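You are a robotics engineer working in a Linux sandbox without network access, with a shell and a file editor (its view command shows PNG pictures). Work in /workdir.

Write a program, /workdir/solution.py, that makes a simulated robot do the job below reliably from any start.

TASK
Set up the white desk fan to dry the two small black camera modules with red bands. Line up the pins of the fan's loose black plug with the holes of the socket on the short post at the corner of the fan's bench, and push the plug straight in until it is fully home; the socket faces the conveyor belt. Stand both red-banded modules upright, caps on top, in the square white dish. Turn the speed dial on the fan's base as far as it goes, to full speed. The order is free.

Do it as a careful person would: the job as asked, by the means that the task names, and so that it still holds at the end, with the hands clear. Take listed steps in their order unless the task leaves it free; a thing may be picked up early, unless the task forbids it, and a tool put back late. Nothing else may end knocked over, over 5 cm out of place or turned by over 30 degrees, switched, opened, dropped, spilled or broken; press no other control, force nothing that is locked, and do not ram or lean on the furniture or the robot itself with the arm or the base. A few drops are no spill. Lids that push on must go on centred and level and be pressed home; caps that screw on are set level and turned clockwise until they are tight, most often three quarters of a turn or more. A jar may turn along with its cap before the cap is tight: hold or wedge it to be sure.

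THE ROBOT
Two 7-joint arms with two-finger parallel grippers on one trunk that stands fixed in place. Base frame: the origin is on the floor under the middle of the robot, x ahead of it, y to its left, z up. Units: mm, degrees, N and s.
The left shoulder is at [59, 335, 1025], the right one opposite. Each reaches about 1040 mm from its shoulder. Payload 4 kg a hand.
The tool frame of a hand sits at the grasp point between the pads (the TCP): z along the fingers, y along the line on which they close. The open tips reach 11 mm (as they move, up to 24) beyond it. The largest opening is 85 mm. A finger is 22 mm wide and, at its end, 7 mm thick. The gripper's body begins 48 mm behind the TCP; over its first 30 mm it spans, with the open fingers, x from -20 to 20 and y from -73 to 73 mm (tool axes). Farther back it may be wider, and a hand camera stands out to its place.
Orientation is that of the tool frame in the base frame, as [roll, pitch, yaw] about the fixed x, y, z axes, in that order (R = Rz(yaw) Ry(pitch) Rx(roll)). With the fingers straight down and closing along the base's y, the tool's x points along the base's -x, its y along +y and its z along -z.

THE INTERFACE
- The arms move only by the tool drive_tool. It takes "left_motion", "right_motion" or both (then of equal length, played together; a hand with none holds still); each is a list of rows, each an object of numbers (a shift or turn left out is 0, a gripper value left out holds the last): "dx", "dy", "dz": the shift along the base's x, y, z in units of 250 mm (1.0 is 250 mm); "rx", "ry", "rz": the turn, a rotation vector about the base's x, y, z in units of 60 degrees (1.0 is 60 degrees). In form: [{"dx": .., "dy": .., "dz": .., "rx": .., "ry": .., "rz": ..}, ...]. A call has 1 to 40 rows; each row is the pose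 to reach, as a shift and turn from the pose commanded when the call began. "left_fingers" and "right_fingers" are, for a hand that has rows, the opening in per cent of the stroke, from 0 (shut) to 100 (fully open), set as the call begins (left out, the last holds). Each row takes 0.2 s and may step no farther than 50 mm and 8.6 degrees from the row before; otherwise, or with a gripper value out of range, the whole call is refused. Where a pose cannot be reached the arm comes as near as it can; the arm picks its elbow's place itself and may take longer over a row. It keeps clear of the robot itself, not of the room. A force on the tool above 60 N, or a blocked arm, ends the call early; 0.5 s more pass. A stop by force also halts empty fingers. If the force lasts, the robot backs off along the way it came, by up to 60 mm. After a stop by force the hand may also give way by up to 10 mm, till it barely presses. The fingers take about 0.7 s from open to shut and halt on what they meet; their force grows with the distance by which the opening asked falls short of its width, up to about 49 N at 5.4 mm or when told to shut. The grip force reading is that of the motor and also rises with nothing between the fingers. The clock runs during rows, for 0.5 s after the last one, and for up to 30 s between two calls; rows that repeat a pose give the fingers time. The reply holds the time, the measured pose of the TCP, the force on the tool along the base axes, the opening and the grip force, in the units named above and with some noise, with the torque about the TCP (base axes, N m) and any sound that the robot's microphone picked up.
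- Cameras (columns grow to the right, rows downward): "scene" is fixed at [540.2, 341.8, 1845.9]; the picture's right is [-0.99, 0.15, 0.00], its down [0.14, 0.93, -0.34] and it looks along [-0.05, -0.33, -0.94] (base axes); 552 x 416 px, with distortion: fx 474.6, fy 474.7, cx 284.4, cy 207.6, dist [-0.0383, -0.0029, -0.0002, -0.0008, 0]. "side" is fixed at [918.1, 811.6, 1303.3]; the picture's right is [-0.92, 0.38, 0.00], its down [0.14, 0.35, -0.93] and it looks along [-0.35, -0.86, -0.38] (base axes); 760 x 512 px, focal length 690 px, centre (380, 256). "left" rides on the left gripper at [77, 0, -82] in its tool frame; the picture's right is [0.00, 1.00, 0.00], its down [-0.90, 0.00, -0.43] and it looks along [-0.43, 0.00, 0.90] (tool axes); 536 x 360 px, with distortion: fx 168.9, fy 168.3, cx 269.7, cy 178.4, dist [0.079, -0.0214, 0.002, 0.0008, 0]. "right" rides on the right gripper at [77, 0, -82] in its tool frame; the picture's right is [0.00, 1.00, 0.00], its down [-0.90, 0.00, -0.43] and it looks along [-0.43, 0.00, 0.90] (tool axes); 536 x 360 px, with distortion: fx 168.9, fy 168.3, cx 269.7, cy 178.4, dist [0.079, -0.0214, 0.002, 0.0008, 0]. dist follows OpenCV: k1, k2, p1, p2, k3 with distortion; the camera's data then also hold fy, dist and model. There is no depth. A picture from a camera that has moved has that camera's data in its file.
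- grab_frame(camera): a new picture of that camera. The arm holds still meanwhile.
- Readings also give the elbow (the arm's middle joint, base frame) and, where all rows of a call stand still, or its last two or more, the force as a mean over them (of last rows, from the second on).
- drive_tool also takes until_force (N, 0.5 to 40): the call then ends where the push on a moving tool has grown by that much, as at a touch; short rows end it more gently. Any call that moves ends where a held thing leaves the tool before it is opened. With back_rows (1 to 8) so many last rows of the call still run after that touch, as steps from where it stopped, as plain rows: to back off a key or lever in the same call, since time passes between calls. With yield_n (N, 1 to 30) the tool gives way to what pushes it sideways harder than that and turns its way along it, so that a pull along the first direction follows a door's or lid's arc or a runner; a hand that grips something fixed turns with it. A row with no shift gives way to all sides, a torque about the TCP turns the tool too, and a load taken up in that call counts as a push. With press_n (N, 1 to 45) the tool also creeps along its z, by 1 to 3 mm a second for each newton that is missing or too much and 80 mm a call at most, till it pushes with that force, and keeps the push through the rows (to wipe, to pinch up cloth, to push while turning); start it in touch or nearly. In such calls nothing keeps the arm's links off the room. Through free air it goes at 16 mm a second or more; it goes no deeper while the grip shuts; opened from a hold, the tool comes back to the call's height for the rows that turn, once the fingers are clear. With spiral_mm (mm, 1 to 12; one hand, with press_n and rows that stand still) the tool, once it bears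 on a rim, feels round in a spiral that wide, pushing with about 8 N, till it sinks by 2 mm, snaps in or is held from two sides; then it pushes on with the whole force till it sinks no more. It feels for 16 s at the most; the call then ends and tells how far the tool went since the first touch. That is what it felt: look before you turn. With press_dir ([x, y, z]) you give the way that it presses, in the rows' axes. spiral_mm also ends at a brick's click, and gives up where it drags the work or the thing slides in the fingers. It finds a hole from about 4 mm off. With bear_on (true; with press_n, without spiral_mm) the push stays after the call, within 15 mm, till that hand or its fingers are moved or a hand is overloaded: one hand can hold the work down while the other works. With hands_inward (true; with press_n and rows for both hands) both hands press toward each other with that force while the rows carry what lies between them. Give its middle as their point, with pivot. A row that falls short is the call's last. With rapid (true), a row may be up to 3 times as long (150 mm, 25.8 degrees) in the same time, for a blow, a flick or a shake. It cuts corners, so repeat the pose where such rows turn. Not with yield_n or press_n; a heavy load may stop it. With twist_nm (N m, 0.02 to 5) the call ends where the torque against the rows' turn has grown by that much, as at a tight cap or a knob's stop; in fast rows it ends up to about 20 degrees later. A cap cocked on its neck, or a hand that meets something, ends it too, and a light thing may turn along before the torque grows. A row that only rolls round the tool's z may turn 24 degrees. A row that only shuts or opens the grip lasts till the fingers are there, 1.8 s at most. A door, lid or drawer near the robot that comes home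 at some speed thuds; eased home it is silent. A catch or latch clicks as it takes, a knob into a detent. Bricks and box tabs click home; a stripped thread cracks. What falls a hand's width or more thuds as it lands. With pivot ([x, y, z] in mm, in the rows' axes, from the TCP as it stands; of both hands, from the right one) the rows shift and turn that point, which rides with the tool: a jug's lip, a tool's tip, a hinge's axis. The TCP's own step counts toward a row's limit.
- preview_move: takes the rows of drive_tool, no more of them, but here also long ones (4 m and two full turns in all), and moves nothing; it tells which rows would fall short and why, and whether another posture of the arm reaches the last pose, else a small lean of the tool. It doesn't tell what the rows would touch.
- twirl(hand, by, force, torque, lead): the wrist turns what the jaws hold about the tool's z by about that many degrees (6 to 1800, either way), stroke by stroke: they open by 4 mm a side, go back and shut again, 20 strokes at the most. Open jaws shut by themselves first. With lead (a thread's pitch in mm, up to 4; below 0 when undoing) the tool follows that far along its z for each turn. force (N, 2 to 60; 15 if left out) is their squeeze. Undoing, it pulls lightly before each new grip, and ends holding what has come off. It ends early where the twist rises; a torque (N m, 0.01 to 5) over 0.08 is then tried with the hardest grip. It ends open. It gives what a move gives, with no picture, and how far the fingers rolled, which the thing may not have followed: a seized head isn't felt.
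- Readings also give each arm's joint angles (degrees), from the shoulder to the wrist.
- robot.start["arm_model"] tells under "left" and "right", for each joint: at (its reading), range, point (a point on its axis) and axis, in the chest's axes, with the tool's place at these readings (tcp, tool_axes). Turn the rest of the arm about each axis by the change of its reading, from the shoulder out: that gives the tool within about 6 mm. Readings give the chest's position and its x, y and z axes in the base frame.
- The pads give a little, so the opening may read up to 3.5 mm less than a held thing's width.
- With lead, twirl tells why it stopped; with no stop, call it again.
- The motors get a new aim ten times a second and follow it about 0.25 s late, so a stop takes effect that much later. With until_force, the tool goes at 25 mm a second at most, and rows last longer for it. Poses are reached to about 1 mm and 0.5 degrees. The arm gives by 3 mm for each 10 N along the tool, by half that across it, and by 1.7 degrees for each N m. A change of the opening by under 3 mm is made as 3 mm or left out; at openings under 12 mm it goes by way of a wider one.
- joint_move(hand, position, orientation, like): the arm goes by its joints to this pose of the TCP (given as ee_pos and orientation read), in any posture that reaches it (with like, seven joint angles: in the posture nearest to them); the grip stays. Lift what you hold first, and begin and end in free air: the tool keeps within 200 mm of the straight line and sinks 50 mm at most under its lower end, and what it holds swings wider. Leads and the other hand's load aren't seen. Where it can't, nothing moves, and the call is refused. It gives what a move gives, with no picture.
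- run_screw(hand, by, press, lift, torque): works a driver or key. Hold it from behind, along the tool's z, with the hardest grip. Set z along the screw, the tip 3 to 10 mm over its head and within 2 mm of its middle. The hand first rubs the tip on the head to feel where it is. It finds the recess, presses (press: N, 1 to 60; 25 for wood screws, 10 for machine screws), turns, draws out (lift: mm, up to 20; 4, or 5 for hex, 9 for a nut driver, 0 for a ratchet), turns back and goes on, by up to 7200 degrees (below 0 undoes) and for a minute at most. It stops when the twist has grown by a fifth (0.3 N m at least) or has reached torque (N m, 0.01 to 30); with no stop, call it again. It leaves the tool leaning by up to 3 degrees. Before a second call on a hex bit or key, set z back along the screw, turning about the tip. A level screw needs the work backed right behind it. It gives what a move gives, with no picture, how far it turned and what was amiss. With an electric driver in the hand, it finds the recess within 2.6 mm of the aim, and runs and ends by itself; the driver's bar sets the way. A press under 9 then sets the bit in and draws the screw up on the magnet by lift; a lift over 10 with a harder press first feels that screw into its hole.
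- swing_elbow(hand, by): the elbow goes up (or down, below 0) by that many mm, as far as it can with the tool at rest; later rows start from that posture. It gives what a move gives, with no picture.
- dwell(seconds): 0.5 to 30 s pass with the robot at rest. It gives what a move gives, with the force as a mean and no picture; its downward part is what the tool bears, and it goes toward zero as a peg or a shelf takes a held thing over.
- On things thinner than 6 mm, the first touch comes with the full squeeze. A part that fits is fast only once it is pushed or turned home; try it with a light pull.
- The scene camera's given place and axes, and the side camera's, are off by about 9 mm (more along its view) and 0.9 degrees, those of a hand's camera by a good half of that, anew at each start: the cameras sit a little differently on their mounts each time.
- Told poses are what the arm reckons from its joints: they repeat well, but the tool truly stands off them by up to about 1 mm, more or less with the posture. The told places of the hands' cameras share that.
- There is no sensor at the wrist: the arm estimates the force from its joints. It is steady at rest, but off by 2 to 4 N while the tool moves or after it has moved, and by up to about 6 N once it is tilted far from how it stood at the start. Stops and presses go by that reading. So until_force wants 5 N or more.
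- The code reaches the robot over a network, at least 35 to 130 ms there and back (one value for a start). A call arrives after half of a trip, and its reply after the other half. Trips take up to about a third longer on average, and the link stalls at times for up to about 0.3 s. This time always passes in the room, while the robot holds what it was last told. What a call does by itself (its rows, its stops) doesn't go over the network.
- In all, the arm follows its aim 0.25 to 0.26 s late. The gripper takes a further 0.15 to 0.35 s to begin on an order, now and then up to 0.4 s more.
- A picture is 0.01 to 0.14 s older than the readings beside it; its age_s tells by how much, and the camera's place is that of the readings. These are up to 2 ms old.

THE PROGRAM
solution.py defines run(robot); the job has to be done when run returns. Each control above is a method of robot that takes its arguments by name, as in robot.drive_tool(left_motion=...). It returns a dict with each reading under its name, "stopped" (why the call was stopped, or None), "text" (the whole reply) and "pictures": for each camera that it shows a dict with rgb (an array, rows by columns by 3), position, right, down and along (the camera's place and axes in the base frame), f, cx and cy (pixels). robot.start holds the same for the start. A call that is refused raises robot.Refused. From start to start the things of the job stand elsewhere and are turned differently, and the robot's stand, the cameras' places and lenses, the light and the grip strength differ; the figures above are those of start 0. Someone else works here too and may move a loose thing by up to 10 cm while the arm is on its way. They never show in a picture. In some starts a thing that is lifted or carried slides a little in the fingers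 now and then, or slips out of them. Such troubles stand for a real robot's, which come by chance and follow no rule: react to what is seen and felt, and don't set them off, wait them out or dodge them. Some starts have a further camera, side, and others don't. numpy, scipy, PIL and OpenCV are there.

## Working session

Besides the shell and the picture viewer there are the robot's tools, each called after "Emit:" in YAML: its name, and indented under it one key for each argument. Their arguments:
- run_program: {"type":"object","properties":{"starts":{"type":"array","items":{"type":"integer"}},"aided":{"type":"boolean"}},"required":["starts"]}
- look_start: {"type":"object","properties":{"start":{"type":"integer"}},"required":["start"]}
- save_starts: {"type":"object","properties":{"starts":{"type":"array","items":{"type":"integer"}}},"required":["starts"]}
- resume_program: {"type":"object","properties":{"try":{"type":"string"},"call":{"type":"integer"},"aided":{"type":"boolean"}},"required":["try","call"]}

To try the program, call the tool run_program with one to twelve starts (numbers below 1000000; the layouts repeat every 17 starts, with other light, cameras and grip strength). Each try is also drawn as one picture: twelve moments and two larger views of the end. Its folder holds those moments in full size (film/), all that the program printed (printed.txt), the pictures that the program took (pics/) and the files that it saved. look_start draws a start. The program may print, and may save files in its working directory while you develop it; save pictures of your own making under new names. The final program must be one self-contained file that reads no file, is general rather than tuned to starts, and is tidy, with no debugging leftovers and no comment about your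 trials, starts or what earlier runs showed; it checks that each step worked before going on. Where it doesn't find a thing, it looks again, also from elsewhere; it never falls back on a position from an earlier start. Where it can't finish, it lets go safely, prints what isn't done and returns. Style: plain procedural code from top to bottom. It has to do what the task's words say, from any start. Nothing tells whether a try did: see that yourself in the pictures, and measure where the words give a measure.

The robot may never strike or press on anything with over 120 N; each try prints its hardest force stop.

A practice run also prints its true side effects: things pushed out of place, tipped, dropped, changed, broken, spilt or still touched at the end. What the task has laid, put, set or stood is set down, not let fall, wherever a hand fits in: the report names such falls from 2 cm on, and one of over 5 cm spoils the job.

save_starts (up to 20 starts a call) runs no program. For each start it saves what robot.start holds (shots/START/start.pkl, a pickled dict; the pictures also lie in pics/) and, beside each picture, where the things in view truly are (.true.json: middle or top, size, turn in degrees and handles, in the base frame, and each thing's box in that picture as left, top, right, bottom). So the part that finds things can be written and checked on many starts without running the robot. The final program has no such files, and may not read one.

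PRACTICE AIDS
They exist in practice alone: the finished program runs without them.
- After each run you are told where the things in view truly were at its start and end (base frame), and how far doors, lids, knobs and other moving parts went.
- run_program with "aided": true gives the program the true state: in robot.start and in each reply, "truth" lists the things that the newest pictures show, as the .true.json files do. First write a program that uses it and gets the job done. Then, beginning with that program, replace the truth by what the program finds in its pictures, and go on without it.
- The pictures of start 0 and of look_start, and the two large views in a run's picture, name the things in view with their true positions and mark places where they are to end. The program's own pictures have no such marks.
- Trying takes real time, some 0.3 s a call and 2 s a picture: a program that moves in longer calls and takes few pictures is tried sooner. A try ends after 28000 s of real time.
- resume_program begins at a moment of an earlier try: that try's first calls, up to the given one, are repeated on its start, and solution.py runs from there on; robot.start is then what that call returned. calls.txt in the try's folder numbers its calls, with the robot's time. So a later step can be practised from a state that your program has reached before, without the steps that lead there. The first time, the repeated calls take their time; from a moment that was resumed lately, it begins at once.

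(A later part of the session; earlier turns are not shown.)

```bash
cd /workdir && cat src/e_find.py src/f_small.py
```

```text
# ---------------------------------------------------------------- the fan, the dish and the socket

def prism(outline, bottom, top):
    return np.vstack([outline + bottom * UP, outline + top * UP])


def rounded(half, radius):
    """Points on a box with rounded edges."""
    ball = np.array([heading(a) * np.cos(e) + UP * np.sin(e) for a in (0, 30, 60, 90) for e in (0, 0.5, 1.0)] + [UP])
    return np.vstack([(half - radius + radius * ball) * signs for signs in itertools.product((-1, 1), repeat=3)])


def base_shape(place):
    return [(prism(circle(radius, 0, 48), 3, top) + on_bench(place), [1]) for radius, top in ((BASE_RADIUS, 15), (20, 150))]


def find_fan(views):
    """The middle of the fan's round white base."""
    white = hull(views, "white", plan_points(12), 1)
    for place in peaks(ring_mean(white, 0, 95) - ring_mean(white, 115, 135), 0.7, 200):
        return fit(base_shape, place, cutouts(views, on_bench(place, 10), [135, 135, 10], ["white"]), [1, 1])[0]
    return None


def knob_shape(knob):
    """From its x, its y and the azimuth of its blade."""
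    blade = rounded(np.array([KNOB_RADIUS, 3.5, 6]), 1) @ turn(knob[2] * UP).T + (BLADE_TOP - 6) * UP
    return [(points + on_bench(knob), [1]) for points in (prism(circle(KNOB_RADIUS, 0, 24), KNOB_FOOT, KNOB_TOP), blade)]


def fit_knob(views, place):
    cuts = cutouts(views, on_bench(place, KNOB_TOP), [26, 26, 18], ["shade"])
    if not cuts:
        return None
    knob = best_fit(knob_shape, [np.r_[place[:2], azimuth] for azimuth in range(0, 180, 15)], cuts, [0.6, 0.6, 2], 4)
    state['dbg']=misfit(knob_shape(knob), cuts)
    return knob if misfit(knob_shape(knob), cuts)[0] < 0.2 else None


def find_knob(views):
    """The grey knob on the fan's base."""
    shade = hull(views, "shade", plan_points(KNOB_TOP - 6))
    scores = (ring_mean(shade, 0, 13) - ring_mean(shade, 24, 32)) * (abs(plan_distance(world["fan"]) - DIAL_OFFSET) < 12)
    return next((knob for knob in (fit_knob(views, place) for place in peaks(scores, 0.3, 30)) if knob is not None), None)


def dish_shape(dish):
    corner = circle(7, 0, 16)[:5] + [DISH_OUTER - 7, DISH_OUTER - 7, 0]
    outline = np.vstack([corner @ turn((dish[2] + side) * UP).T for side in (0, 90, 180, 270)])
    return [(prism(outline, 1, DISH_HEIGHT) + on_bench(dish), [1])]


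def fit_dish(views, place):
    """The dish's x, y and turn, if it stands near the place."""
    cuts = cutouts(views, on_bench(place, 20), [105, 105, 20], ["thing"], "seen_light")
    if not cuts:
        return None
    dish = best_fit(dish_shape, [np.r_[place[:2], yaw] for yaw in range(0, 90, 10)], cuts, [1, 1, 1], 2)
    return dish if misfit(dish_shape(dish), cuts)[0] < 0.05 else None


def find_dish(views):
    white = hull(views, "white", plan_points(DISH_HEIGHT), 1)
    scores = (ring_mean(white, 0, 60) - ring_mean(white, 88, 105)) * (plan_distance(world["fan"]) > 140)
    return next((dish for dish in (fit_dish(views, place) for place in peaks(scores, 0.45, 100)) if dish is not None), None)


def socket_axes(azimuth):
    """Along the line of the holes, up, and out of the socket's face."""
    return np.column_stack([np.cross(UP, heading(azimuth)), UP, heading(azimuth)])


def dark_dots(view):
    grey = blur(view["grey"], 0.6)
    ground = cv2.morphologyEx(grey, cv2.MORPH_CLOSE, cv2.getStructuringElement(cv2.MORPH_ELLIPSE, (15, 15)))
    depth = (1 - grey / np.maximum(ground, 0.01)) * (ground > 0.4) * view["seen"]
    count, labels, boxes, _ = cv2.connectedComponentsWithStats((depth > 0.27).astype(np.uint8))
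    dots = []
    for left, top, width, height, _ in boxes[1:]:
        if max(width, height) < 14 and min(left, top) > 2:
            weights = np.clip(depth[top - 2:top + height + 2, left - 2:left + width + 2] - 0.12, 0, 1)
            moments = cv2.moments(weights)
            dots.append([left - 2 + moments["m10"] / moments["m00"], top - 2 + moments["m01"] / moments["m00"]])
    return np.array(dots).reshape(-1, 2)


def find_holes(view):
    """Two dark dots amid an upright white plate: their pixels, and the socket's place and azimuth as this view has them."""
    dots = dark_dots(view)
    if len(dots) < 2:
        return None
    points, camera = points_at_height(view, dots, HOLE_HEIGHT), camera_pose(view)[0]
    plate = np.vstack([circle(18, 0), circle(33, 0)])
    choices = []
    for first, second in np.argwhere(abs(np.linalg.norm(points - points[:, None], axis=2) - PIN_SPACING) < 4):
        middle, azimuth = (points[first] + points[second]) / 2, azimuth_of(points[second] - points[first]) - 90
        if heading(azimuth) @ unit(camera - middle) > 0.25 and 170 < np.linalg.norm(middle[:2] - world["fan"]) < 450:
            greys = sample(view, "grey", middle + plate @ socket_axes(azimuth).T)
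            if greys.min() > max(0.35, 0.72 * np.median(greys)):
                choices.append((greys.std(), dots[[first, second]], np.r_[middle, azimuth]))
    return min(choices, key=lambda choice: choice[0])[1:] if choices else None


def calibrate(views):
    """Find the socket's pose, the camera's place on its mount and the bench's height together from views of the holes."""
    sightings = [(view, *holes) for view, holes in zip(views, map(find_holes, views)) if holes is not None]
    if not sightings:
        return 0

    def errors(values):
        state["mount"] = values[4:]
        holes = values[:3] + np.outer([-0.5, 0.5], PIN_SPACING * socket_axes(values[3])[:, 0])
        return np.concatenate([(project(view, holes) - pixels).ravel() / 0.25 for view, pixels, _ in sightings]
                              + [values[4:7] / 4, values[7:] / 0.5, [(values[2] - BENCH_HEIGHT - HOLE_HEIGHT) / 5]])

    values = least_squares(errors, np.r_[sightings[-1][2], state["mount"]], loss="soft_l1", f_scale=2).x
    agreeing = np.sum(np.abs(errors(values)[:4 * len(sightings)]).reshape(-1, 4).max(1) < 6)
    world["socket"], world["bench"] = (values[:3], socket_axes(values[3])), values[2] - HOLE_HEIGHT
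    state['res']=errors(values)[:4 * len(sightings)]*.25
    return agreeing
# ---------------------------------------------------------------- the modules and the plug

def placed(parts, pose):
    return [(points @ pose[1].T + pose[0], values) for points, values in parts]


def pose_of(values):
    return values[:3], turn(values[3:])


def values_of(pose):
    return np.r_[pose[0], turn_between(np.eye(3), pose[1])]


def lowest(parts):
    return min(points[:, 2].min() for points, _ in parts)


def resting(parts, place, axes, floor=0.0):
    """The pose in which the thing touches the floor when turned this way."""
    return on_bench(place, floor - lowest(placed(parts, (np.zeros(3), axes)))), axes


def module_parts():
    """About its middle, with z toward the cap; the second layer is red."""
    return [(prism(circle(radius, 0), bottom, top), [1, red])
            for radius, bottom, top, red in ((MODULE_RADIUS, -11, -10, 0), (MODULE_RADIUS + 0.5, -10, -3, 1),
                                             (MODULE_RADIUS - 0.3, -3, 7, 0), (9.5, 7, 11, 0))]


def plug_parts():
    """About the middle of its body, with the pins toward -z and the cord toward -y."""
    sleeve = prism(circle(5, 0, 12), -PLUG_HALF[1] - 12, -PLUG_HALF[1])[:, [0, 2, 1]] + 2.7 * UP
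    pins = np.array([[side * PIN_SPACING / 2, 0, -PLUG_HALF[2] - PIN_LENGTH] for side in (-1, 1)])
    return [(rounded(PLUG_HALF - 0.3, 5.7), [1]), (sleeve, [1]), (pins, [0])]


def dish_reach(points):
    """Half the side of the square about the dish's middle on which each point lies."""
    return np.abs(((points - on_bench(world["dish"])) @ turn(world["dish"][2] * UP))[..., :2]).max(-1)


def in_dish(place):
    return dish_reach(on_bench(place)) < DISH_INNER


def open_bench(views):
    """Where the plan has the dish, or mostly bare bench all round."""
    points = plan_points(0)
    bare = np.max([(1 - sample(view, "thing", points)) * sample(view, "seen", points) for view in views], axis=0)
    return ring_mean(np.maximum(bare, dish_reach(points) < DISH_OUTER), 25, 60) > 0.55


def solid_plan(views, height):
    """What stands out from the bench at a height, or from the dish where that is."""
    points = plan_points(height)
    return np.where(dish_reach(points) < DISH_OUTER + 12, hull(views, "dark", points), hull(views, "thing", points))


def module_places(views):
    """Places with something of a module's size and some red."""
    solid, points = solid_plan(views, 14), plan_points(6)
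    red = np.max([sample(view, "red", points) * sample(view, "seen", points) for view in views], axis=0)
    scores = (ring_mean(solid, 0, 11) - ring_mean(solid, 22, 32)) * ramp(ring_mean(red, 0, 18), -0.02, 0.05)
    return peaks(scores * open_bench(views), 0.3, 20)


def fit_module(views, place):
    """The pose of the module near the place, be it upright, upside down or on its side; None if there is none."""
    floor, layer = (DISH_FLOOR, "dark") if in_dish(place) else (0.0, "thing")
    parts, cuts = module_parts(), cutouts(views, on_bench(place, 12), [28, 28, 16], [layer, "red"])
    if not cuts:
        return None
    results = []
    for tilt, yaws in ((0, [0]), (180, [0]), (90, range(0, 360, 30))):
        def pose(values):
            return resting(parts, values, turn(values[2] * UP) @ turn([0, tilt, 0]), floor)

        best = best_fit(lambda values: placed(parts, pose(values)), [np.r_[place[:2], yaw] for yaw in yaws], cuts,
                        [0.7, 0.7, 3], 3)
        results.append((np.sum(mismatch(placed(parts, pose(best)), cuts, 0.8) ** 2), pose(best)))
    module = min(results, key=lambda result: result[0])[1]
    outline, band = misfit(placed(parts, module), cuts)
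    state['dbg']=np.array([r[0] for r in results]),outline,band
    return module if outline < 0.3 and band < 1.1 else None


def plug_places(views):
    """Places within the cord's reach with something of the plug's size that is not white."""
    solid = np.maximum(solid_plan(views, 16), solid_plan(views, 32))
    scores = ring_mean(solid - hull(views, "white", plan_points(24)), 0, 17) - ring_mean(solid, 36, 46)
    return peaks(scores * open_bench(views) * (abs(plan_distance(world["fan"]) - 265) < 160), 0.45, 35)


def fit_plug(views, place, guess=None):
    """The pose of the plug near the place, however it lies, or near a guessed pose; None if it is not there."""
    parts = plug_parts()
    cuts, edges = [cutouts(views, on_bench(place, 24), [44, 44, 26], ["thing"], weight) for weight in ("seen_dark", "seen_edge")]
    if not cuts:
        return None
    tilts = ([0, 0, 0], [-25, 0, 0], [25, 0, 0], [-75, 0, 0], [180, 0, 0], [0, 90, 0], [0, -90, 0])
    guesses = [guess] if guess else [resting(parts, place, turn(yaw * UP) @ turn(tilt))
                                     for yaw in range(0, 360, 30) for tilt in tilts]

    def shape(values):
        return placed(parts[:2], pose_of(values))

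    def on_the_bench(values):
        return [lowest(placed(parts, pose_of(values))) - world["bench"]]

    steps = [0.6] * 3 + [1.5] * 3
    best = best_fit(shape, [values_of(pose) for pose in guesses], cuts, steps, 12, prior=on_the_bench)
    best = fit(shape, best, edges, steps, [0.8], on_the_bench)[0]
    state['dbg']=misfit(shape(best), cuts),on_the_bench(best)
    return pose_of(best) if misfit(shape(best), cuts)[0] < 0.14 else None
```

```bash
cd /workdir && cat src/g_look.py src/h_hand.py src/i_modules.py
```

```text
# ---------------------------------------------------------------- looking for things

def locate_fan():
    views = [state["first_view"]]
    for wish in SIDE_VIEWS:
        views += survey([wish])
        place = find_fan(views[-2:])
        if place is not None:
            world["fan"] = place
            return views
    raise Trouble("the fan was not found")


def locate_socket(views):
    """Find the socket, then measure it and the camera's mount from several sides."""
    if "socket" not in world:
        for wish in [None] + sum(SURVEYS, []):
            views = survey([wish]) if wish else views
            if calibrate(views[-1:]):
                break
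        else:
            raise Trouble("the socket was not found")
    views = []
    for side, *wish in [(15, 50, 240), (30, 35, 160, 35), (0, 30, 150), (-15, 45, 160, -40), (5, 62, 130), (37, 50, 140, -30),
                        (-8, 40, 200, 20), (22, 58, 170), (10, 35, 135, -20)]:
        holes, axes = world["socket"]
        views += look_round(holes, [(azimuth_of(-axes[:, 2]) + side, *wish)])
        if calibrate(views) >= 6:
            return
    del world["socket"]
    raise Trouble("the socket's holes could not be measured")


def locate_dial():
    """Measure the fan's base and its knob; gives the angle by which the dial has been turned up."""
    for side, back in ((0, 0), (20, 30), (-20, 60)):
        ahead = bearing(world["fan"]) + side
        views = look_round(on_bench(world.get("dial", world["fan"]), KNOB_TOP),
                           [(ahead - 55, 32, 220 + back), (ahead - 28, 32, 230 + back)])
        fan = find_fan(views) if views else None
        if fan is not None:
            world["fan"] = fan
            knob = find_knob(views)
            if knob is not None:
                world["dial"], world["fan_azimuth"] = knob[:2], azimuth_of(knob[:2] - fan)
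                return wrap(world["fan_azimuth"] - knob[2] - DIAL_TRAVEL / 2, 180) + DIAL_TRAVEL / 2
    raise Trouble("the fan's dial was not found")


def look_into_dish():
    ahead = bearing(world["dish"])
    views = look_round(on_bench(world["dish"], 15), [(ahead - 32, 56, 210), (ahead - 5, 68, 210)])
    dish = fit_dish(views, world["dish"])
    if dish is None:
        raise Trouble("the dish is not where it was")
    world["dish"] = dish
    return views


def look_over_bench(wishes):
    """Survey the bench; note the dish, and the points at which anything else may be standing or lying."""
    views = survey(wishes)
    dish = find_dish(views)
    if dish is not None:
        world["dish"] = dish
    points = np.stack([plan_points(height) for height in (5, 17, 29, 41)])
    world["clutter"] = points[(hull(views, "thing", points) > 0.5) & (dish_reach(points) > DISH_OUTER + 8)]
    return views, dish is not None


def look_at_module(place):
    ahead = bearing(place)
    return fit_module(look_round(on_bench(place, 12), [(ahead - 55, 52, 210), (ahead + 5, 62, 200)]), place)


def modules_in_dish():
    views, modules = look_into_dish(), []
    for place in filter(in_dish, module_places(views)):
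        modules += new_module(fit_module(views, place), modules)
    return modules


def new_module(module, known):
    return [module] if module is not None and all(np.linalg.norm(module[0] - other[0]) > 15 for other in known) else []


def locate_modules():
    """The modules in the dish and on the bench; fewer than two only if the others are nowhere to be seen."""
    modules = None
    for wishes in SURVEYS:
        views, dish_found = look_over_bench(wishes)
        if not dish_found:
            continue
        modules = modules_in_dish() if modules is None else modules
        for place in module_places(views):
            if len(modules) < 2 and not in_dish(place) and new_module((on_bench(place, 11), None), modules):
                modules += new_module(look_at_module(place), modules)
        if len(modules) >= 2:
            break
    if modules is None:
        raise Trouble("the dish was not found")
    return modules


def look_at_plug(place):
    """Two views show how the plug lies; one from its side then fixes its tilt."""
    target, ahead = on_bench(place, 28), bearing(place)
    views = look_round(target, [(ahead - 60, 58, 185), (ahead + 25, 80, 175)])
    plug = fit_plug(views, place)
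    if plug is None:
        return None
    side = ahead - 15 + wrap(azimuth_of(plug[1][:, 0]) - ahead + 15, 180)
    views += look_round(plug[0], [(side, 47, 200), (side + 50 * np.sign(ahead - 15 - side), 52, 195)])
    return fit_plug(views, plug[0], plug)


def locate_plug():
    for wishes in SURVEYS:
        views, _ = look_over_bench(wishes)
        for place in plug_places(views)[:3]:
            plug = look_at_plug(place)
            if plug is not None:
                return plug
    raise Trouble("the plug was not found")
# ---------------------------------------------------------------- picking up and setting down

def hover(pose):
    return shifted(backed(pose, 45), 32 * UP)


def held_at(grip, thing):
    """The tool's pose for a grip that is given in the thing's own frame."""
    return thing[0] + thing[1] @ grip[0], thing[1] @ grip[1]


def clutter_gap(pose, opening, thing, radius):
    """How far the hand stays from the cord and whatever else lies about, counted up to 12."""
    points = world["clutter"]
    ranges = np.linalg.norm(points - thing[0], axis=1)
    hand = hand_points(opening) @ pose[1].T + pose[0]
    return min(12.0, cKDTree(points[(ranges > radius) & (ranges < 200)]).query(hand[hand[:, 2] < world["bench"] + 55])[0].min())


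def still_there(parts, thing, limit):
    layers = ["dark" if in_dish(thing[0]) else "thing"]
    cuts = cutouts([take_view()], thing[0], [40, 40, 20], layers, "seen" if in_dish(thing[0]) else "seen_dark")
    state['dbg']=misfit(placed([(points, values[:1]) for points, values in parts], thing), cuts)
    return bool(cuts) and misfit(placed([(points, values[:1]) for points, values in parts], thing), cuts)[0] < limit


def pick_up(name, parts, thing, route, grasp, width, opening):
    go(route)
    if not still_there(parts, thing, 0.3):
        raise Trouble(f"the {name} has moved")
    if drive([grasp], opening, step=8, rest=2, until_force=10):
        raise Trouble(f"the hand met something on its way to the {name}")
    set_fingers(0)
    if abs(opening_now() - width) > 3.5:
        raise Trouble(f"the fingers did not close on the {name} as planned")
    state["held"] = {"name": name, "width": opening_now(), "opening": opening, "trail": [grasp]}


def still_held():
    if state["held"] and abs(opening_now() - state["held"]["width"]) > 4:
        state["held"] = None
    return state["held"] is not None


def carry(poses, **options):
    name = state["held"]["name"]
    for pose in poses:
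        stop = drive([pose], **options)
        if not still_held():
            raise Trouble(f"the {name} slipped out of the fingers")
        if stop:
            raise Trouble(f"the hand was stopped while carrying the {name}")
        state["held"]["trail"].append(pose)


def lower_to(pose, beyond=7.0):
    """Go down until what is held touches; gives how far above the pose that was."""
    if tool_pose()[0][2] > pose[0][2] + 22:
        drive([shifted(pose, 16 * UP)], step=10, until_force=9)
    for force in (5, 9):
        drive([shifted(pose, -beyond * UP)], step=3, until_force=force)
        height = tool_pose()[0][2] - pose[0][2]
        if height < 2.5:
            break
    return height


def let_go():
    set_fingers(state["held"]["opening"] if state["held"] else opening_now() + 10)
    state["held"] = None


def back_off():
    """Take the empty hand up or back, whichever way is freer, and open it."""
    solids, here = obstacles(-50), tool_pose()
    if hand_gap(here, STROKE, travel_obstacles()) < 5:
        goals = [shifted(here, 65 * UP), shifted(backed(here, 45), 50 * UP), shifted(backed(here, 90), 30 * UP)]
        goals.sort(key=lambda goal: -min(6, way_gap([here, goal], round(opening_now()), solids)))
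        drive([goals[0]], step=15)
    set_fingers(STROKE)


def put_back():
    """After a mishap: set what is still held down where it came from, and get the hand clear."""
    if still_held():
        trail = state["held"]["trail"]
        for pose in trail[:0:-1]:
            if still_held():
                drive([pose], step=15)
        if still_held():
            lower_to(trail[0])
    if opening_now() < STROKE - 10:
        let_go()
    back_off()
# ---------------------------------------------------------------- standing the modules in the dish

def is_upright(thing):
    return thing[1][2, 2] > 0.75


def is_placed(module):
    return is_upright(module) and in_dish(module[0])


def module_grasp(foot, azimuth, pitch, height):
    """The lowest corners of the fingers lie on either side of the module's axis, at a height over its foot."""
    axes = tool_axes(azimuth, pitch)
    return foot + height * UP - axes @ [-11, 0, tip_reach(2 * MODULE_RADIUS)], axes


def wall_gaps(spots, points):
    """For each spot in the dish, how far points about it stay from the walls."""
    everywhere = spots[:, None] + points
    inside, above = DISH_INNER - dish_reach(everywhere), everywhere[..., 2] - world["bench"] - DISH_HEIGHT
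    return np.where(above > 0, np.hypot(np.maximum(inside, 0), above), inside).min(1)


def arm_gets_there(places, axes):
    """For each place of the TCP, whether it is within reach with the wrist and forearm well clear of the fan."""
    wrists = places - WRIST_TO_TCP * axes[:, 2]
    ranges = np.linalg.norm(state["shoulder"] - wrists, axis=1, keepdims=True)
    balls = np.stack([wrists + axes[:, 2] * step for step in (0, 60, 120)]
                     + [wrists + (state["shoulder"] - wrists) / ranges * step for step in (50, 100, 150)], 1)
    return (ranges[:, 0] < WRIST_REACH) & (np.min([distance_to(solid, balls).min(1) for solid in fan_solids()], axis=0) > 62)


def dish_placings(standing):
    """Ways to put a module into the dish, beside those standing there or leaving room for the second one."""
    ticks = np.arange(-40, 41, 4.0)
    grid = on_bench(world["dish"], DISH_FLOOR) + np.array([(x, y, 0) for x in ticks for y in ticks]) @ turn(world["dish"][2] * UP).T
    for (height, drop, margin), pitch, side in itertools.product(PLACINGS, range(65, 24, -5), (0, -8, 8, -16, 16, -23, -30)):
        azimuth = bearing(world["dish"]) + side
        offset, axes = module_grasp(drop * UP, azimuth, pitch, height)
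        spots = grid[arm_gets_there(grid + offset, axes)]
        hand = hand_points(35) @ axes.T + offset
        hand = np.vstack([hand[hand[:, 2] < DISH_HEIGHT + 20], circle(MODULE_RADIUS, drop)])
        walls = wall_gaps(spots, hand)
        spots, walls = spots[walls >= margin], walls[walls >= margin]
        if len(spots) > 60:
            spots, walls = spots[::3], walls[::3]
        if not len(spots):
            continue
        hand = hand[hand[:, 2] < MODULE_HEIGHT + 20]
        if standing:
            scores = np.minimum(walls, np.min([distance_to(solid, spots[:, None] + hand).min(1)
                                               for solid in module_solids(standing)], axis=0))
        else:
            first = module_solids([(MODULE_HEIGHT / 2 * UP, np.eye(3))])[0]
            room = distance_to(first, (spots[:, None] - spots)[:, :, None] + hand).min(2)
            scores = np.minimum(walls, np.minimum(room, walls[:, None]).max(0))
        if scores.max() >= margin:
            yield (spots[scores.argmax()] + offset, axes), azimuth, pitch, height, drop


def plan_move_to_dish(module, others):
    standing = [other for other in others if in_dish(other[0])]
    solids = obstacles(-2) + dish_solids(world["dish"]) + module_solids(others)
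    for goal, azimuth, pitch, height, drop in itertools.islice(dish_placings(standing), 40):
        above = shifted(goal, (DISH_HEIGHT + 14 - drop) * UP)
        if route_for([above, goal], 35, solids, 3) is None:
            continue
        grasps = [module_grasp(on_bench(module[0]), azimuth + side, pitch, height) for side in (0, -20, 20, -40, 40, -65, 65, -90)]
        for grasp in sorted(grasps, key=lambda grasp: -clutter_gap(grasp, 42, module, 24)):
            lifted = shifted(grasp, (above[0][2] - grasp[0][2]) * UP)
            if way_gap([hover(grasp), grasp, lifted], 42, solids) >= 5:
                route = route_for([hover(grasp), grasp, lifted, above, goal], 35, solids, 3)
                if route is not None:
                    return route, grasp, [lifted, above], goal, drop
    return None


def move_to_dish(module, others):
    plan = plan_move_to_dish(module, others)
    if plan is None:
        return False
    route, grasp, way, goal, drop = plan
    pick_up("module", module_parts(), module, route, grasp, 2 * MODULE_RADIUS, 42)
    carry(way, step=18)
    dish = fit_dish([take_view()], world["dish"])
    if dish is None or np.linalg.norm(dish[:2] - world["dish"][:2]) > 7 or abs(wrap(dish[2] - world["dish"][2], 90)) > 6:
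        raise Trouble("the dish has moved")
    if lower_to(goal, 0 if drop else 7) > 9 and still_held():
        raise Trouble("the module did not get down to the dish's floor")
    state["held"] = None
    set_fingers(34)
    drive([way[-1]], step=12)
    back_off()
    return True


def stand_modules():
    modules = locate_modules()
    for _ in range(8):
        waiting = [module for module in modules if not is_placed(module)]
        if not waiting:
            break
        module = min(waiting, key=lambda module: (not in_dish(module[0]), np.linalg.norm(module[0][:2] - world["dish"][:2])))
        others = [other for other in modules if other is not module]
        if is_upright(module) and move_to_dish(module, others):
            found = modules_in_dish() + [other for other in others if not in_dish(other[0])]
        else:
            found = others + new_module(look_at_module(relay_module(module, others)), others)
        if len(found) < len(modules):
            raise Trouble("a module is not where it was put")
        modules = found
    if sum(map(is_placed, modules)) < 2:
        raise Trouble("fewer than two modules stand in the dish")
```

```bash
cd /workdir && cat src/j_plug.py src/k_dial.py src/z_run.py; cat offp.py p1.py p2.py
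```

```text
# ---------------------------------------------------------------- plugging in

def plug_grip(lean):
    """Across the plug's width, from its back, leaning away from the cord; the fingers stay short of its face."""
    axes = turn([-lean, 0, 0]) @ np.array([[0, 1, 0], [1, 0, 0], [0, 0, -1.0]])
    tip = np.array([0, -3, 3.5 - PLUG_HALF[2] + 11 * abs(np.sin(np.radians(lean)))])
    return tip - axes[:, 2] * tip_reach(2 * PLUG_HALF[0]), axes


def plug_home():
    holes, axes = world["socket"]
    return holes + PLUG_HALF[2] * axes[:, 2], axes


def cord_outlet():
    """About where the cord leaves the fan's base: on the side toward the socket's front."""
    sides = [on_bench(world["fan"]) + BASE_RADIUS * heading(world["fan_azimuth"] + side) for side in (90, -90)]
    return min(sides, key=lambda side: np.linalg.norm(side - world["socket"][0]))


def yaw_to_socket(plug):
    """The turn about the vertical that faces the plug toward the socket without putting a loop in its cord."""
    now, then = [azimuth_of(place - cord_outlet()) for place in (plug[0], world["socket"][0])]
    return (wrap(azimuth_of(-world["socket"][1][:, 2]) - then) + wrap(then - now) - wrap(azimuth_of(plug[1][:, 1]) - now))


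def swing(start, goal, yaw):
    """Poses from one to the other that turn by the yaw about the vertical on the way."""
    count = int(abs(yaw) / 60) + 1
    rest = turn_between(start[1], turn(-yaw * UP) @ goal[1])
    return [(start[0] + (goal[0] - start[0]) * part, turn(yaw * part * UP) @ turn(rest * part) @ start[1])
            for part in np.arange(1, count + 1) / count]


def plan_plugging(plug):
    home = plug_home()
    outward, yaw = home[1][:, 2], yaw_to_socket(plug)
    solids = obstacles(0) + dish_solids(world["dish"])
    for lean, side in itertools.product((22, 35, 10, 48, 60), (0, 1)):
        grip = plug_grip(lean)
        staging = (home[0] + (75 + 20 * side) * outward - 25 * side * home[1][:, 0], home[1] @ turn([-90, 0, 0]))
        lifted = (on_bench(plug[0], 62), plug[1])
        slack = (staging[0] + 0.3 * (cord_outlet() - staging[0]) * [1, 1, 0], plug[1])
        poses = [plug, lifted] + [slack] * int(abs(yaw) > 100)
        poses += swing(poses[-1], staging, yaw) + [shifted(home, (PIN_LENGTH + 25) * outward), shifted(home, (PIN_LENGTH + 6) * outward)]
        way = [held_at(grip, pose) for pose in poses]
        if way_gap([hover(way[0]), way[0]], 47, solids) >= 5 and posture_for([hover(way[0])] + way + [held_at(grip, home)], solids) is not None:
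            route = route_for([hover(way[0])] + way, 36, solids, 5)
            if route is not None:
                return route, grip, way
    return None


def push_in(grip):
    """Feel for the holes and push; gives how far the held plug still is from home."""
    goal, outward = held_at(grip, plug_home()), world["socket"][1][:, 2]
    drive([], rest=3, press_n=42, press_dir=(-outward).tolist(), spiral_mm=7)
    return (tool_pose()[0] - goal[0]) @ outward


def plug_in():
    plug = locate_plug()
    plan = plan_plugging(plug)
    if plan is None:
        raise Trouble("no way")
    route, grip, way = plan
    pick_up("plug", plug_parts()[:2], plug, route, way[0], 2 * PLUG_HALF[0], 47)
    carry(way[1:], step=15)
    print('short', push_in(grip), state["reading"]["text"][-400:])
    let_go()
    drive([backed(tool_pose(), 45)], step=10)
    back_off()
# ---------------------------------------------------------------- turning the dial

def dial_pinch(side):
    """The hand lies almost level under the fan's cage, at an angle round the knob from the fan's front."""
    axes = tool_axes(world["fan_azimuth"] + side + 180, 6)
    return on_bench(world["dial"], KNOB_TOP + 2.5) - 16 * axes[:, 2], axes


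def plan_strokes():
    """The route to the dial, the way in, and the angles between which the hand can swing about the knob."""
    solids = obstacles(0) + dish_solids(world["dish"]) * ("dish" in world)
    sides = [side for side in range(0, 360, 2) if within_reach(dial_pinch(side)) and hand_gap(dial_pinch(side), 43, solids) >= 6]
    for first, last in sorted(itertools.product(sides, sides), key=lambda pair: -min(pair[0] - pair[1], 22)):
        if 6 <= first - last <= 26:
            way = [shifted(backed(dial_pinch(first), 125), 55 * UP), backed(dial_pinch(first), 55), dial_pinch(first)]
            route = route_for(way + [dial_pinch((first + last) / 2), dial_pinch(last)], 43, solids, 5.5)
            if route is not None:
                return route, way, first, last
    raise Trouble("the hand cannot get at the dial")


def turn_dial_by(angle, squeeze):
    route, way, first, last = plan_strokes()
    go(route)
    drive([way[1]], 43, step=15)
    knob = fit_knob([take_view()], world["dial"])
    if knob is None or np.linalg.norm(knob[:2] - world["dial"]) > 5:
        raise Trouble("the fan has moved")
    if drive([way[2]], step=8, rest=2, until_force=10):
        raise Trouble("the hand met something on its way to the dial")
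    strokes = int(np.ceil(angle / (first - last)))
    arc = [dial_pinch(side) for side in np.linspace(first, first - angle / strokes, 6)]
    for _ in range(strokes):
        set_fingers(2 * KNOB_RADIUS - squeeze)
        if abs(opening_now() - 2 * KNOB_RADIUS) > 4 or drive(arc[1:], rest=1, loaded=True):
            raise Trouble("the knob could not be turned")
        set_fingers(42)
        drive(arc[-2::-1], rest=1, loaded=True)
    drive(way[1::-1], step=20)
    set_fingers(STROKE)


def turn_dial():
    turned = locate_dial()
    for squeeze in (3, 4, 6):
        turn_dial_by(max(DIAL_TRAVEL - turned, 0) + 9, squeeze)
        turned = locate_dial()
        if turned > DIAL_TRAVEL - 7:
            return
    raise Trouble("the dial stands short of its stop")
# ---------------------------------------------------------------- the job

def begin(robot):
    start = robot.start
    world.clear()
    world["bench"] = BENCH_HEIGHT
    state.update(robot=robot, reading=start, hands={}, held=None, mount=np.zeros(6),
                 chest=np.array(start["chest position"], float), chest_axes=np.array(start["chest axes"], float).T,
                 model={key: np.array(value, float) for key, value in start["arm_model"]["left"].items()})
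    state["shoulder"] = arm_frames(joint_angles())[1][1]
    state["first_view"] = make_view(start["pictures"]["left"])
    position, axes = tool_pose()
    state["camera"] = (state["first_view"]["position"] - position) @ axes, state["first_view"]["axes"][:, 2] @ axes
    drive([(state["chest"] + [260, -380, 175], tool_pose("right")[1])], hand="right", step=45)


def find_fan_and_socket():
    locate_socket(locate_fan())
    locate_dial()


def attempt(step, tries):
    """Do a step, starting it afresh after each mishap; tells whether it got done."""
    for _ in range(tries):
        try:
            step()
            return True
        except (Trouble, state["robot"].Refused) as trouble:
            print(f"{step.__name__}: {trouble}")
            put_back()
    return False


def run(robot):
    begin(robot)
    jobs = [(stand_modules, 7, "the two modules standing in the dish"), (plug_in, 6, "the plug fully home in the socket"),
            (turn_dial, 3, "the dial at full speed")]
    ready = attempt(find_fan_and_socket, 3)
    undone = [text for job, tries, text in jobs if not (ready and attempt(job, tries))]
    print("Not done: " + "; ".join(undone) if undone else "All done.")
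import pickle,sys,json,glob,time
for f in sorted(glob.glob('src/[a-k]_*.py'))+['src/z_run.py']: exec(compile(open(f).read(),f,'exec'))
np.set_printoptions(precision=1,suppress=True,linewidth=170)
from fake import Fake
def load(s):
    F=Fake(s,globals());begin(F);T=F.start['truth']
    def get(n): return [t for t in T if t['name']==n]
    s=np.array(get('socket')[0]['centre']);n=heading(45);d=s[:2]+[318,-132]
    di=[t for t in get('weighing dish') if 'top' in t][0];p=get('desk fan plug')[0]
    P=Rotation.from_euler('ZXY',[p['yaw'],p['tilt'],0],degrees=True).as_matrix()
    world.update(fan=d-64.5*heading(20)[:2],dial=d,fan_azimuth=20.,socket=(s+n*11.4,socket_axes(45)),dish=np.array([*di['top'][:2],di['yaw']]),clutter=np.zeros((0,3)))
    survey(SURVEYS[0])
    return (np.array(p['centre'])+9.5*P[:,2],P),[(np.r_[s[:2]+o,771.],np.eye(3)) for o in([285,143],[193,192])]
def pa(R): return round(azimuth_of(R[:,2])),round(-np.degrees(np.arcsin(R[2,2])))
exec(open('offp.py').read())
for s in range(17):
    plug,M=load(s);print(s,end=' ');oth=[M[1]]
    for m in M:
        t=time.time();p=plan_move_to_dish(m,oth)
        if p is None:print('None',end=' | ');break
        route,grasp,way,goal,drop=p;foot=goal[0]+goal[1]@[-11,0,tip_reach(25)]
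        print(pa(goal[1]),'h',round(foot[2]-763),'drop',drop,((foot-on_bench(world['dish']))@turn(world['dish'][2]*UP))[:2],'pick',pa(grasp[1])[0],len(route),round(time.time()-t,1),end=' | ')
        oth=[(on_bench(foot,14),np.eye(3))]
    t=time.time();p=plan_plugging(plug);print('plug',round(yaw_to_socket(plug)),p and (pa(p[2][-1][1]),len(p[2]),p[0][-1].round()[-3:]),round(time.time()-t,1),end=' | ')
    t=time.time()
    try:p=plan_strokes();print('dial',p[2:],round(time.time()-t,1))
    except Trouble as e:print(e)
exec(open('offp.py').read())
def why(joints,poses,solids):
    start = arm_frames(joints)[0]
    for k,goal in enumerate(poses):
        for pose in between(start, goal, 30, 10):
            j = solve_joints(pose, joints)
            if j is None: return f'{k}:ik'
            joints=j
            if joint_room(joints)<3:
                L=state['model']['range'];return f'{k}:j{np.minimum(joints-L[:,0],L[:,1]-joints).argmin()+1}'
            if links_gap(joints, solids) < 10:return f'{k}:link'
        start = goal
    return 'ok'
for s in (1,2,4,7,9,12,15,16):
    plug,M=load(s);home = plug_home();outward, yaw = home[1][:, 2], yaw_to_socket(plug);solids = obstacles(0) + dish_solids(world["dish"]);print(s,round(yaw))
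    for lean in (10,22,35,48):
        side=0;grip = plug_grip(lean)
        staging = (home[0] + (75 + 20 * side) * outward - 25 * side * home[1][:, 0], home[1] @ turn([-90, 0, 0]))
        lifted = (on_bench(plug[0], 62), plug[1])
        slack = (staging[0] + 0.3 * (cord_outlet() - staging[0]) * [1, 1, 0], plug[1])
        poses = [plug, lifted] + [slack] * int(abs(yaw) > 100)
        poses += swing(poses[-1], staging, yaw) + [shifted(home, (PIN_LENGTH + 25) * outward), shifted(home, (PIN_LENGTH + 6) * outward)]
        way = [held_at(grip, pose) for pose in poses];way=[hover(way[0])]+way
        print('  ',lean,pa(way[1][1]),[round(way_gap([a,b],40,solids)) for a,b in zip(way,way[1:])],[why(j,way[1:]+[held_at(grip,home)],solids) for j in postures(way[0])])
```

```bash
cd /workdir && cat p3.py fake.py offv.py build.sh; ls runs; ls runs/012 | head
```

```text
exec(open('offp.py').read())
load(0)
Q=np.array([[8,41,-27,89,20,56,-48],[3,43,-39,91,30,58,-11],[-3,45,-51,94,40,61,26],[-7,48,-62,98,49,65,64],[-25,89,-78,76,20,81,98]],float)
j=Q[0]
for q in Q[1:]:
    j=follow(j,[arm_frames(q)[0]],[]);print(j,q)
Q=np.array([[0, 25, -25, 86, 11, 72, 108],[-7, 57, -30, 70, -1, 74, 121],[-29, 53, -37, 102, -27, 38, 116],[-35, 67, -70, 138, -37, -48, 87],[4, 70, -72, 130, -66, -99, 38],[-12, 75, -89, 89, -105, -89, 96],[-5, 82, -89, 55, -119, -107, 119],[-28, 65, -101, 101, -100, -84, 124],[-8, 78, -87, 69, -76, -68, 129]],float)
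for a,q in zip(Q,Q[1:]):
    print(follow(a,[arm_frames(q)[0]],[]),q)
for lean in(10,22,35):
    for j in postures(held_at(plug_grip(lean),plug_home()),(-5,20,45,70,90)):print(lean,j.round(),links_gap(j,obstacles(0)))
import pickle,json,glob,sys,time,numpy as np
class Fake:
    class Refused(Exception):pass
    def __init__(s,n,G):
        s.start=pickle.load(open(f'/workdir/shots/{n}/start.pkl','rb'));s.G=G;T=[]
        for f in sorted(glob.glob(f'/workdir/shots/{n}/pics/*.true.json')):T+=json.load(open(f))['things']
        s.start['truth']=T;s.q=np.array(s.start['left_joint angles']);s.w=85.;s.n=0;s.travel=0
    def reply(s):
        G=s.G;p,R=G['arm_frames'](s.q)[0];r=dict(s.start);s.n+=1
        r.update({'left_ee_pos':p,'left_orientation':G['Rotation'].from_matrix(R).as_euler('xyz',degrees=True),'left_joint angles':s.q,'left_width':s.w,'stopped':None,'text':''});return r
    def joint_move(s,hand,position,orientation,like): s.travel+=np.abs(s.q-like).max();s.q=np.array(like);return s.reply()
    def drive_tool(s,left_motion=(),left_fingers=None,**k):
        G=s.G;p,R=G['arm_frames'](s.q)[0]
        if left_fingers is not None:s.w=left_fingers*.85
        for r in left_motion:
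            q=G['solve_joints']((p+250*np.array([r['dx'],r['dy'],r['dz']]),G['turn'](60*np.array([r['rx'],r['ry'],r['rz']]))@R),s.q);assert q is not None;s.q=q
        return s.reply()
    def grab_frame(s,camera): return s.start
if __name__=='__main__':
    for n in map(int,sys.argv[1:]):
        G={};exec(open('/workdir/solution.py').read(),G);F=Fake(n,G);t=time.time();G['run'](F);print(n,'calls',F.n,'joint travel',round(F.travel),'cpu',round(time.time()-t,1))
import pickle,sys,json,glob,time
for f in ['a_head','b_arm','c_vision','d_views','e_find','f_small','x_exp']:
    try: exec(open(f'src/{f}.py').read())
    except FileNotFoundError: pass
from mont import mont
np.set_printoptions(precision=1,suppress=True,linewidth=170)
S=[17,19,21,23,24,27,29,30,32]
def data(s):
    st,LOG=pickle.load(open(f'runs/012_start{s}/log.pkl','rb'))
    class R: start=st
    world.clear();begin(R);state['mount']=np.zeros(6);V=[]
    for t,p,r,T in LOG:
        state['reading']=r;v=make_view(p);v['rgb']=p['rgb'];v['tag']=t;V.append(v)
    T=st['truth']+LOG[2][3]
    return V,lambda n:[t for t in T if t['name']==n]
def layers(v):
    im=np.dstack([v['dark']*.9+v['white'],v['white']+.3*v['dark'],v['white']+v['red']])*(.35+.65*v['seen'][...,None])
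    return (np.clip(im,0,1)*255).astype(np.uint8)
def put(ims,cols,scale=1): cv2.imwrite('v/c.png',cv2.resize(mont(ims,cols),None,fx=scale,fy=scale,interpolation=cv2.INTER_AREA))
def cal(s):
    V,T=data(s);world['fan']=find_fan(V[:3]);calibrate(V[2:9]);return V,T
def overlay(v,parts,w=90,size=300,gamma=0.6,txt=''):
    c=project(v,np.vstack([p for p,_ in parts]).mean(0));x,y=int(np.clip(c[0],0,535)-w//2),int(np.clip(c[1],0,359)-w//2);s=size/w
    P=cv2.copyMakeBorder(v['rgb'],w*2,w*2,w*2,w*2,0)[y+2*w:y+3*w,x+2*w:x+3*w,::-1]
    i=(255*(cv2.resize(P,(size,size),interpolation=cv2.INTER_CUBIC)/255.)**gamma).astype(np.uint8)
    for C,_ in parts:
        uv=(project(v,C)-[x,y]+0.5)*s-0.5
        cv2.polylines(i,[np.round(cv2.convexHull(uv.astype(np.float32))*16).astype(np.int32)],True,(0,255,255),1,cv2.LINE_AA,4)
    cv2.putText(i,txt,(3,14),0,0.5,(255,255,255),1);return i
cd /workdir; cat src/[a-k]_*.py src/z_run.py "$@" | python -c "
import sys,re
s=sys.stdin.read()
s=re.sub(r'\n+# -{20,}', lambda m:'\n\n\n'+m.group(0).lstrip('\n'), s)
open('solution.py','w').write(s)"
002_start0
003_start0
004_start0
005_start0
006_start0
007_start0
008_start13
009_start13
010_start0
011_start1
011_start13
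011_start2
011_start3
011_start5
011_start9
012_start17
012_start19
012_start21
012_start23
012_start24
012_start27
012_start29
012_start30
012_start32ls: cannot access 'runs/012': No such file or directory
```

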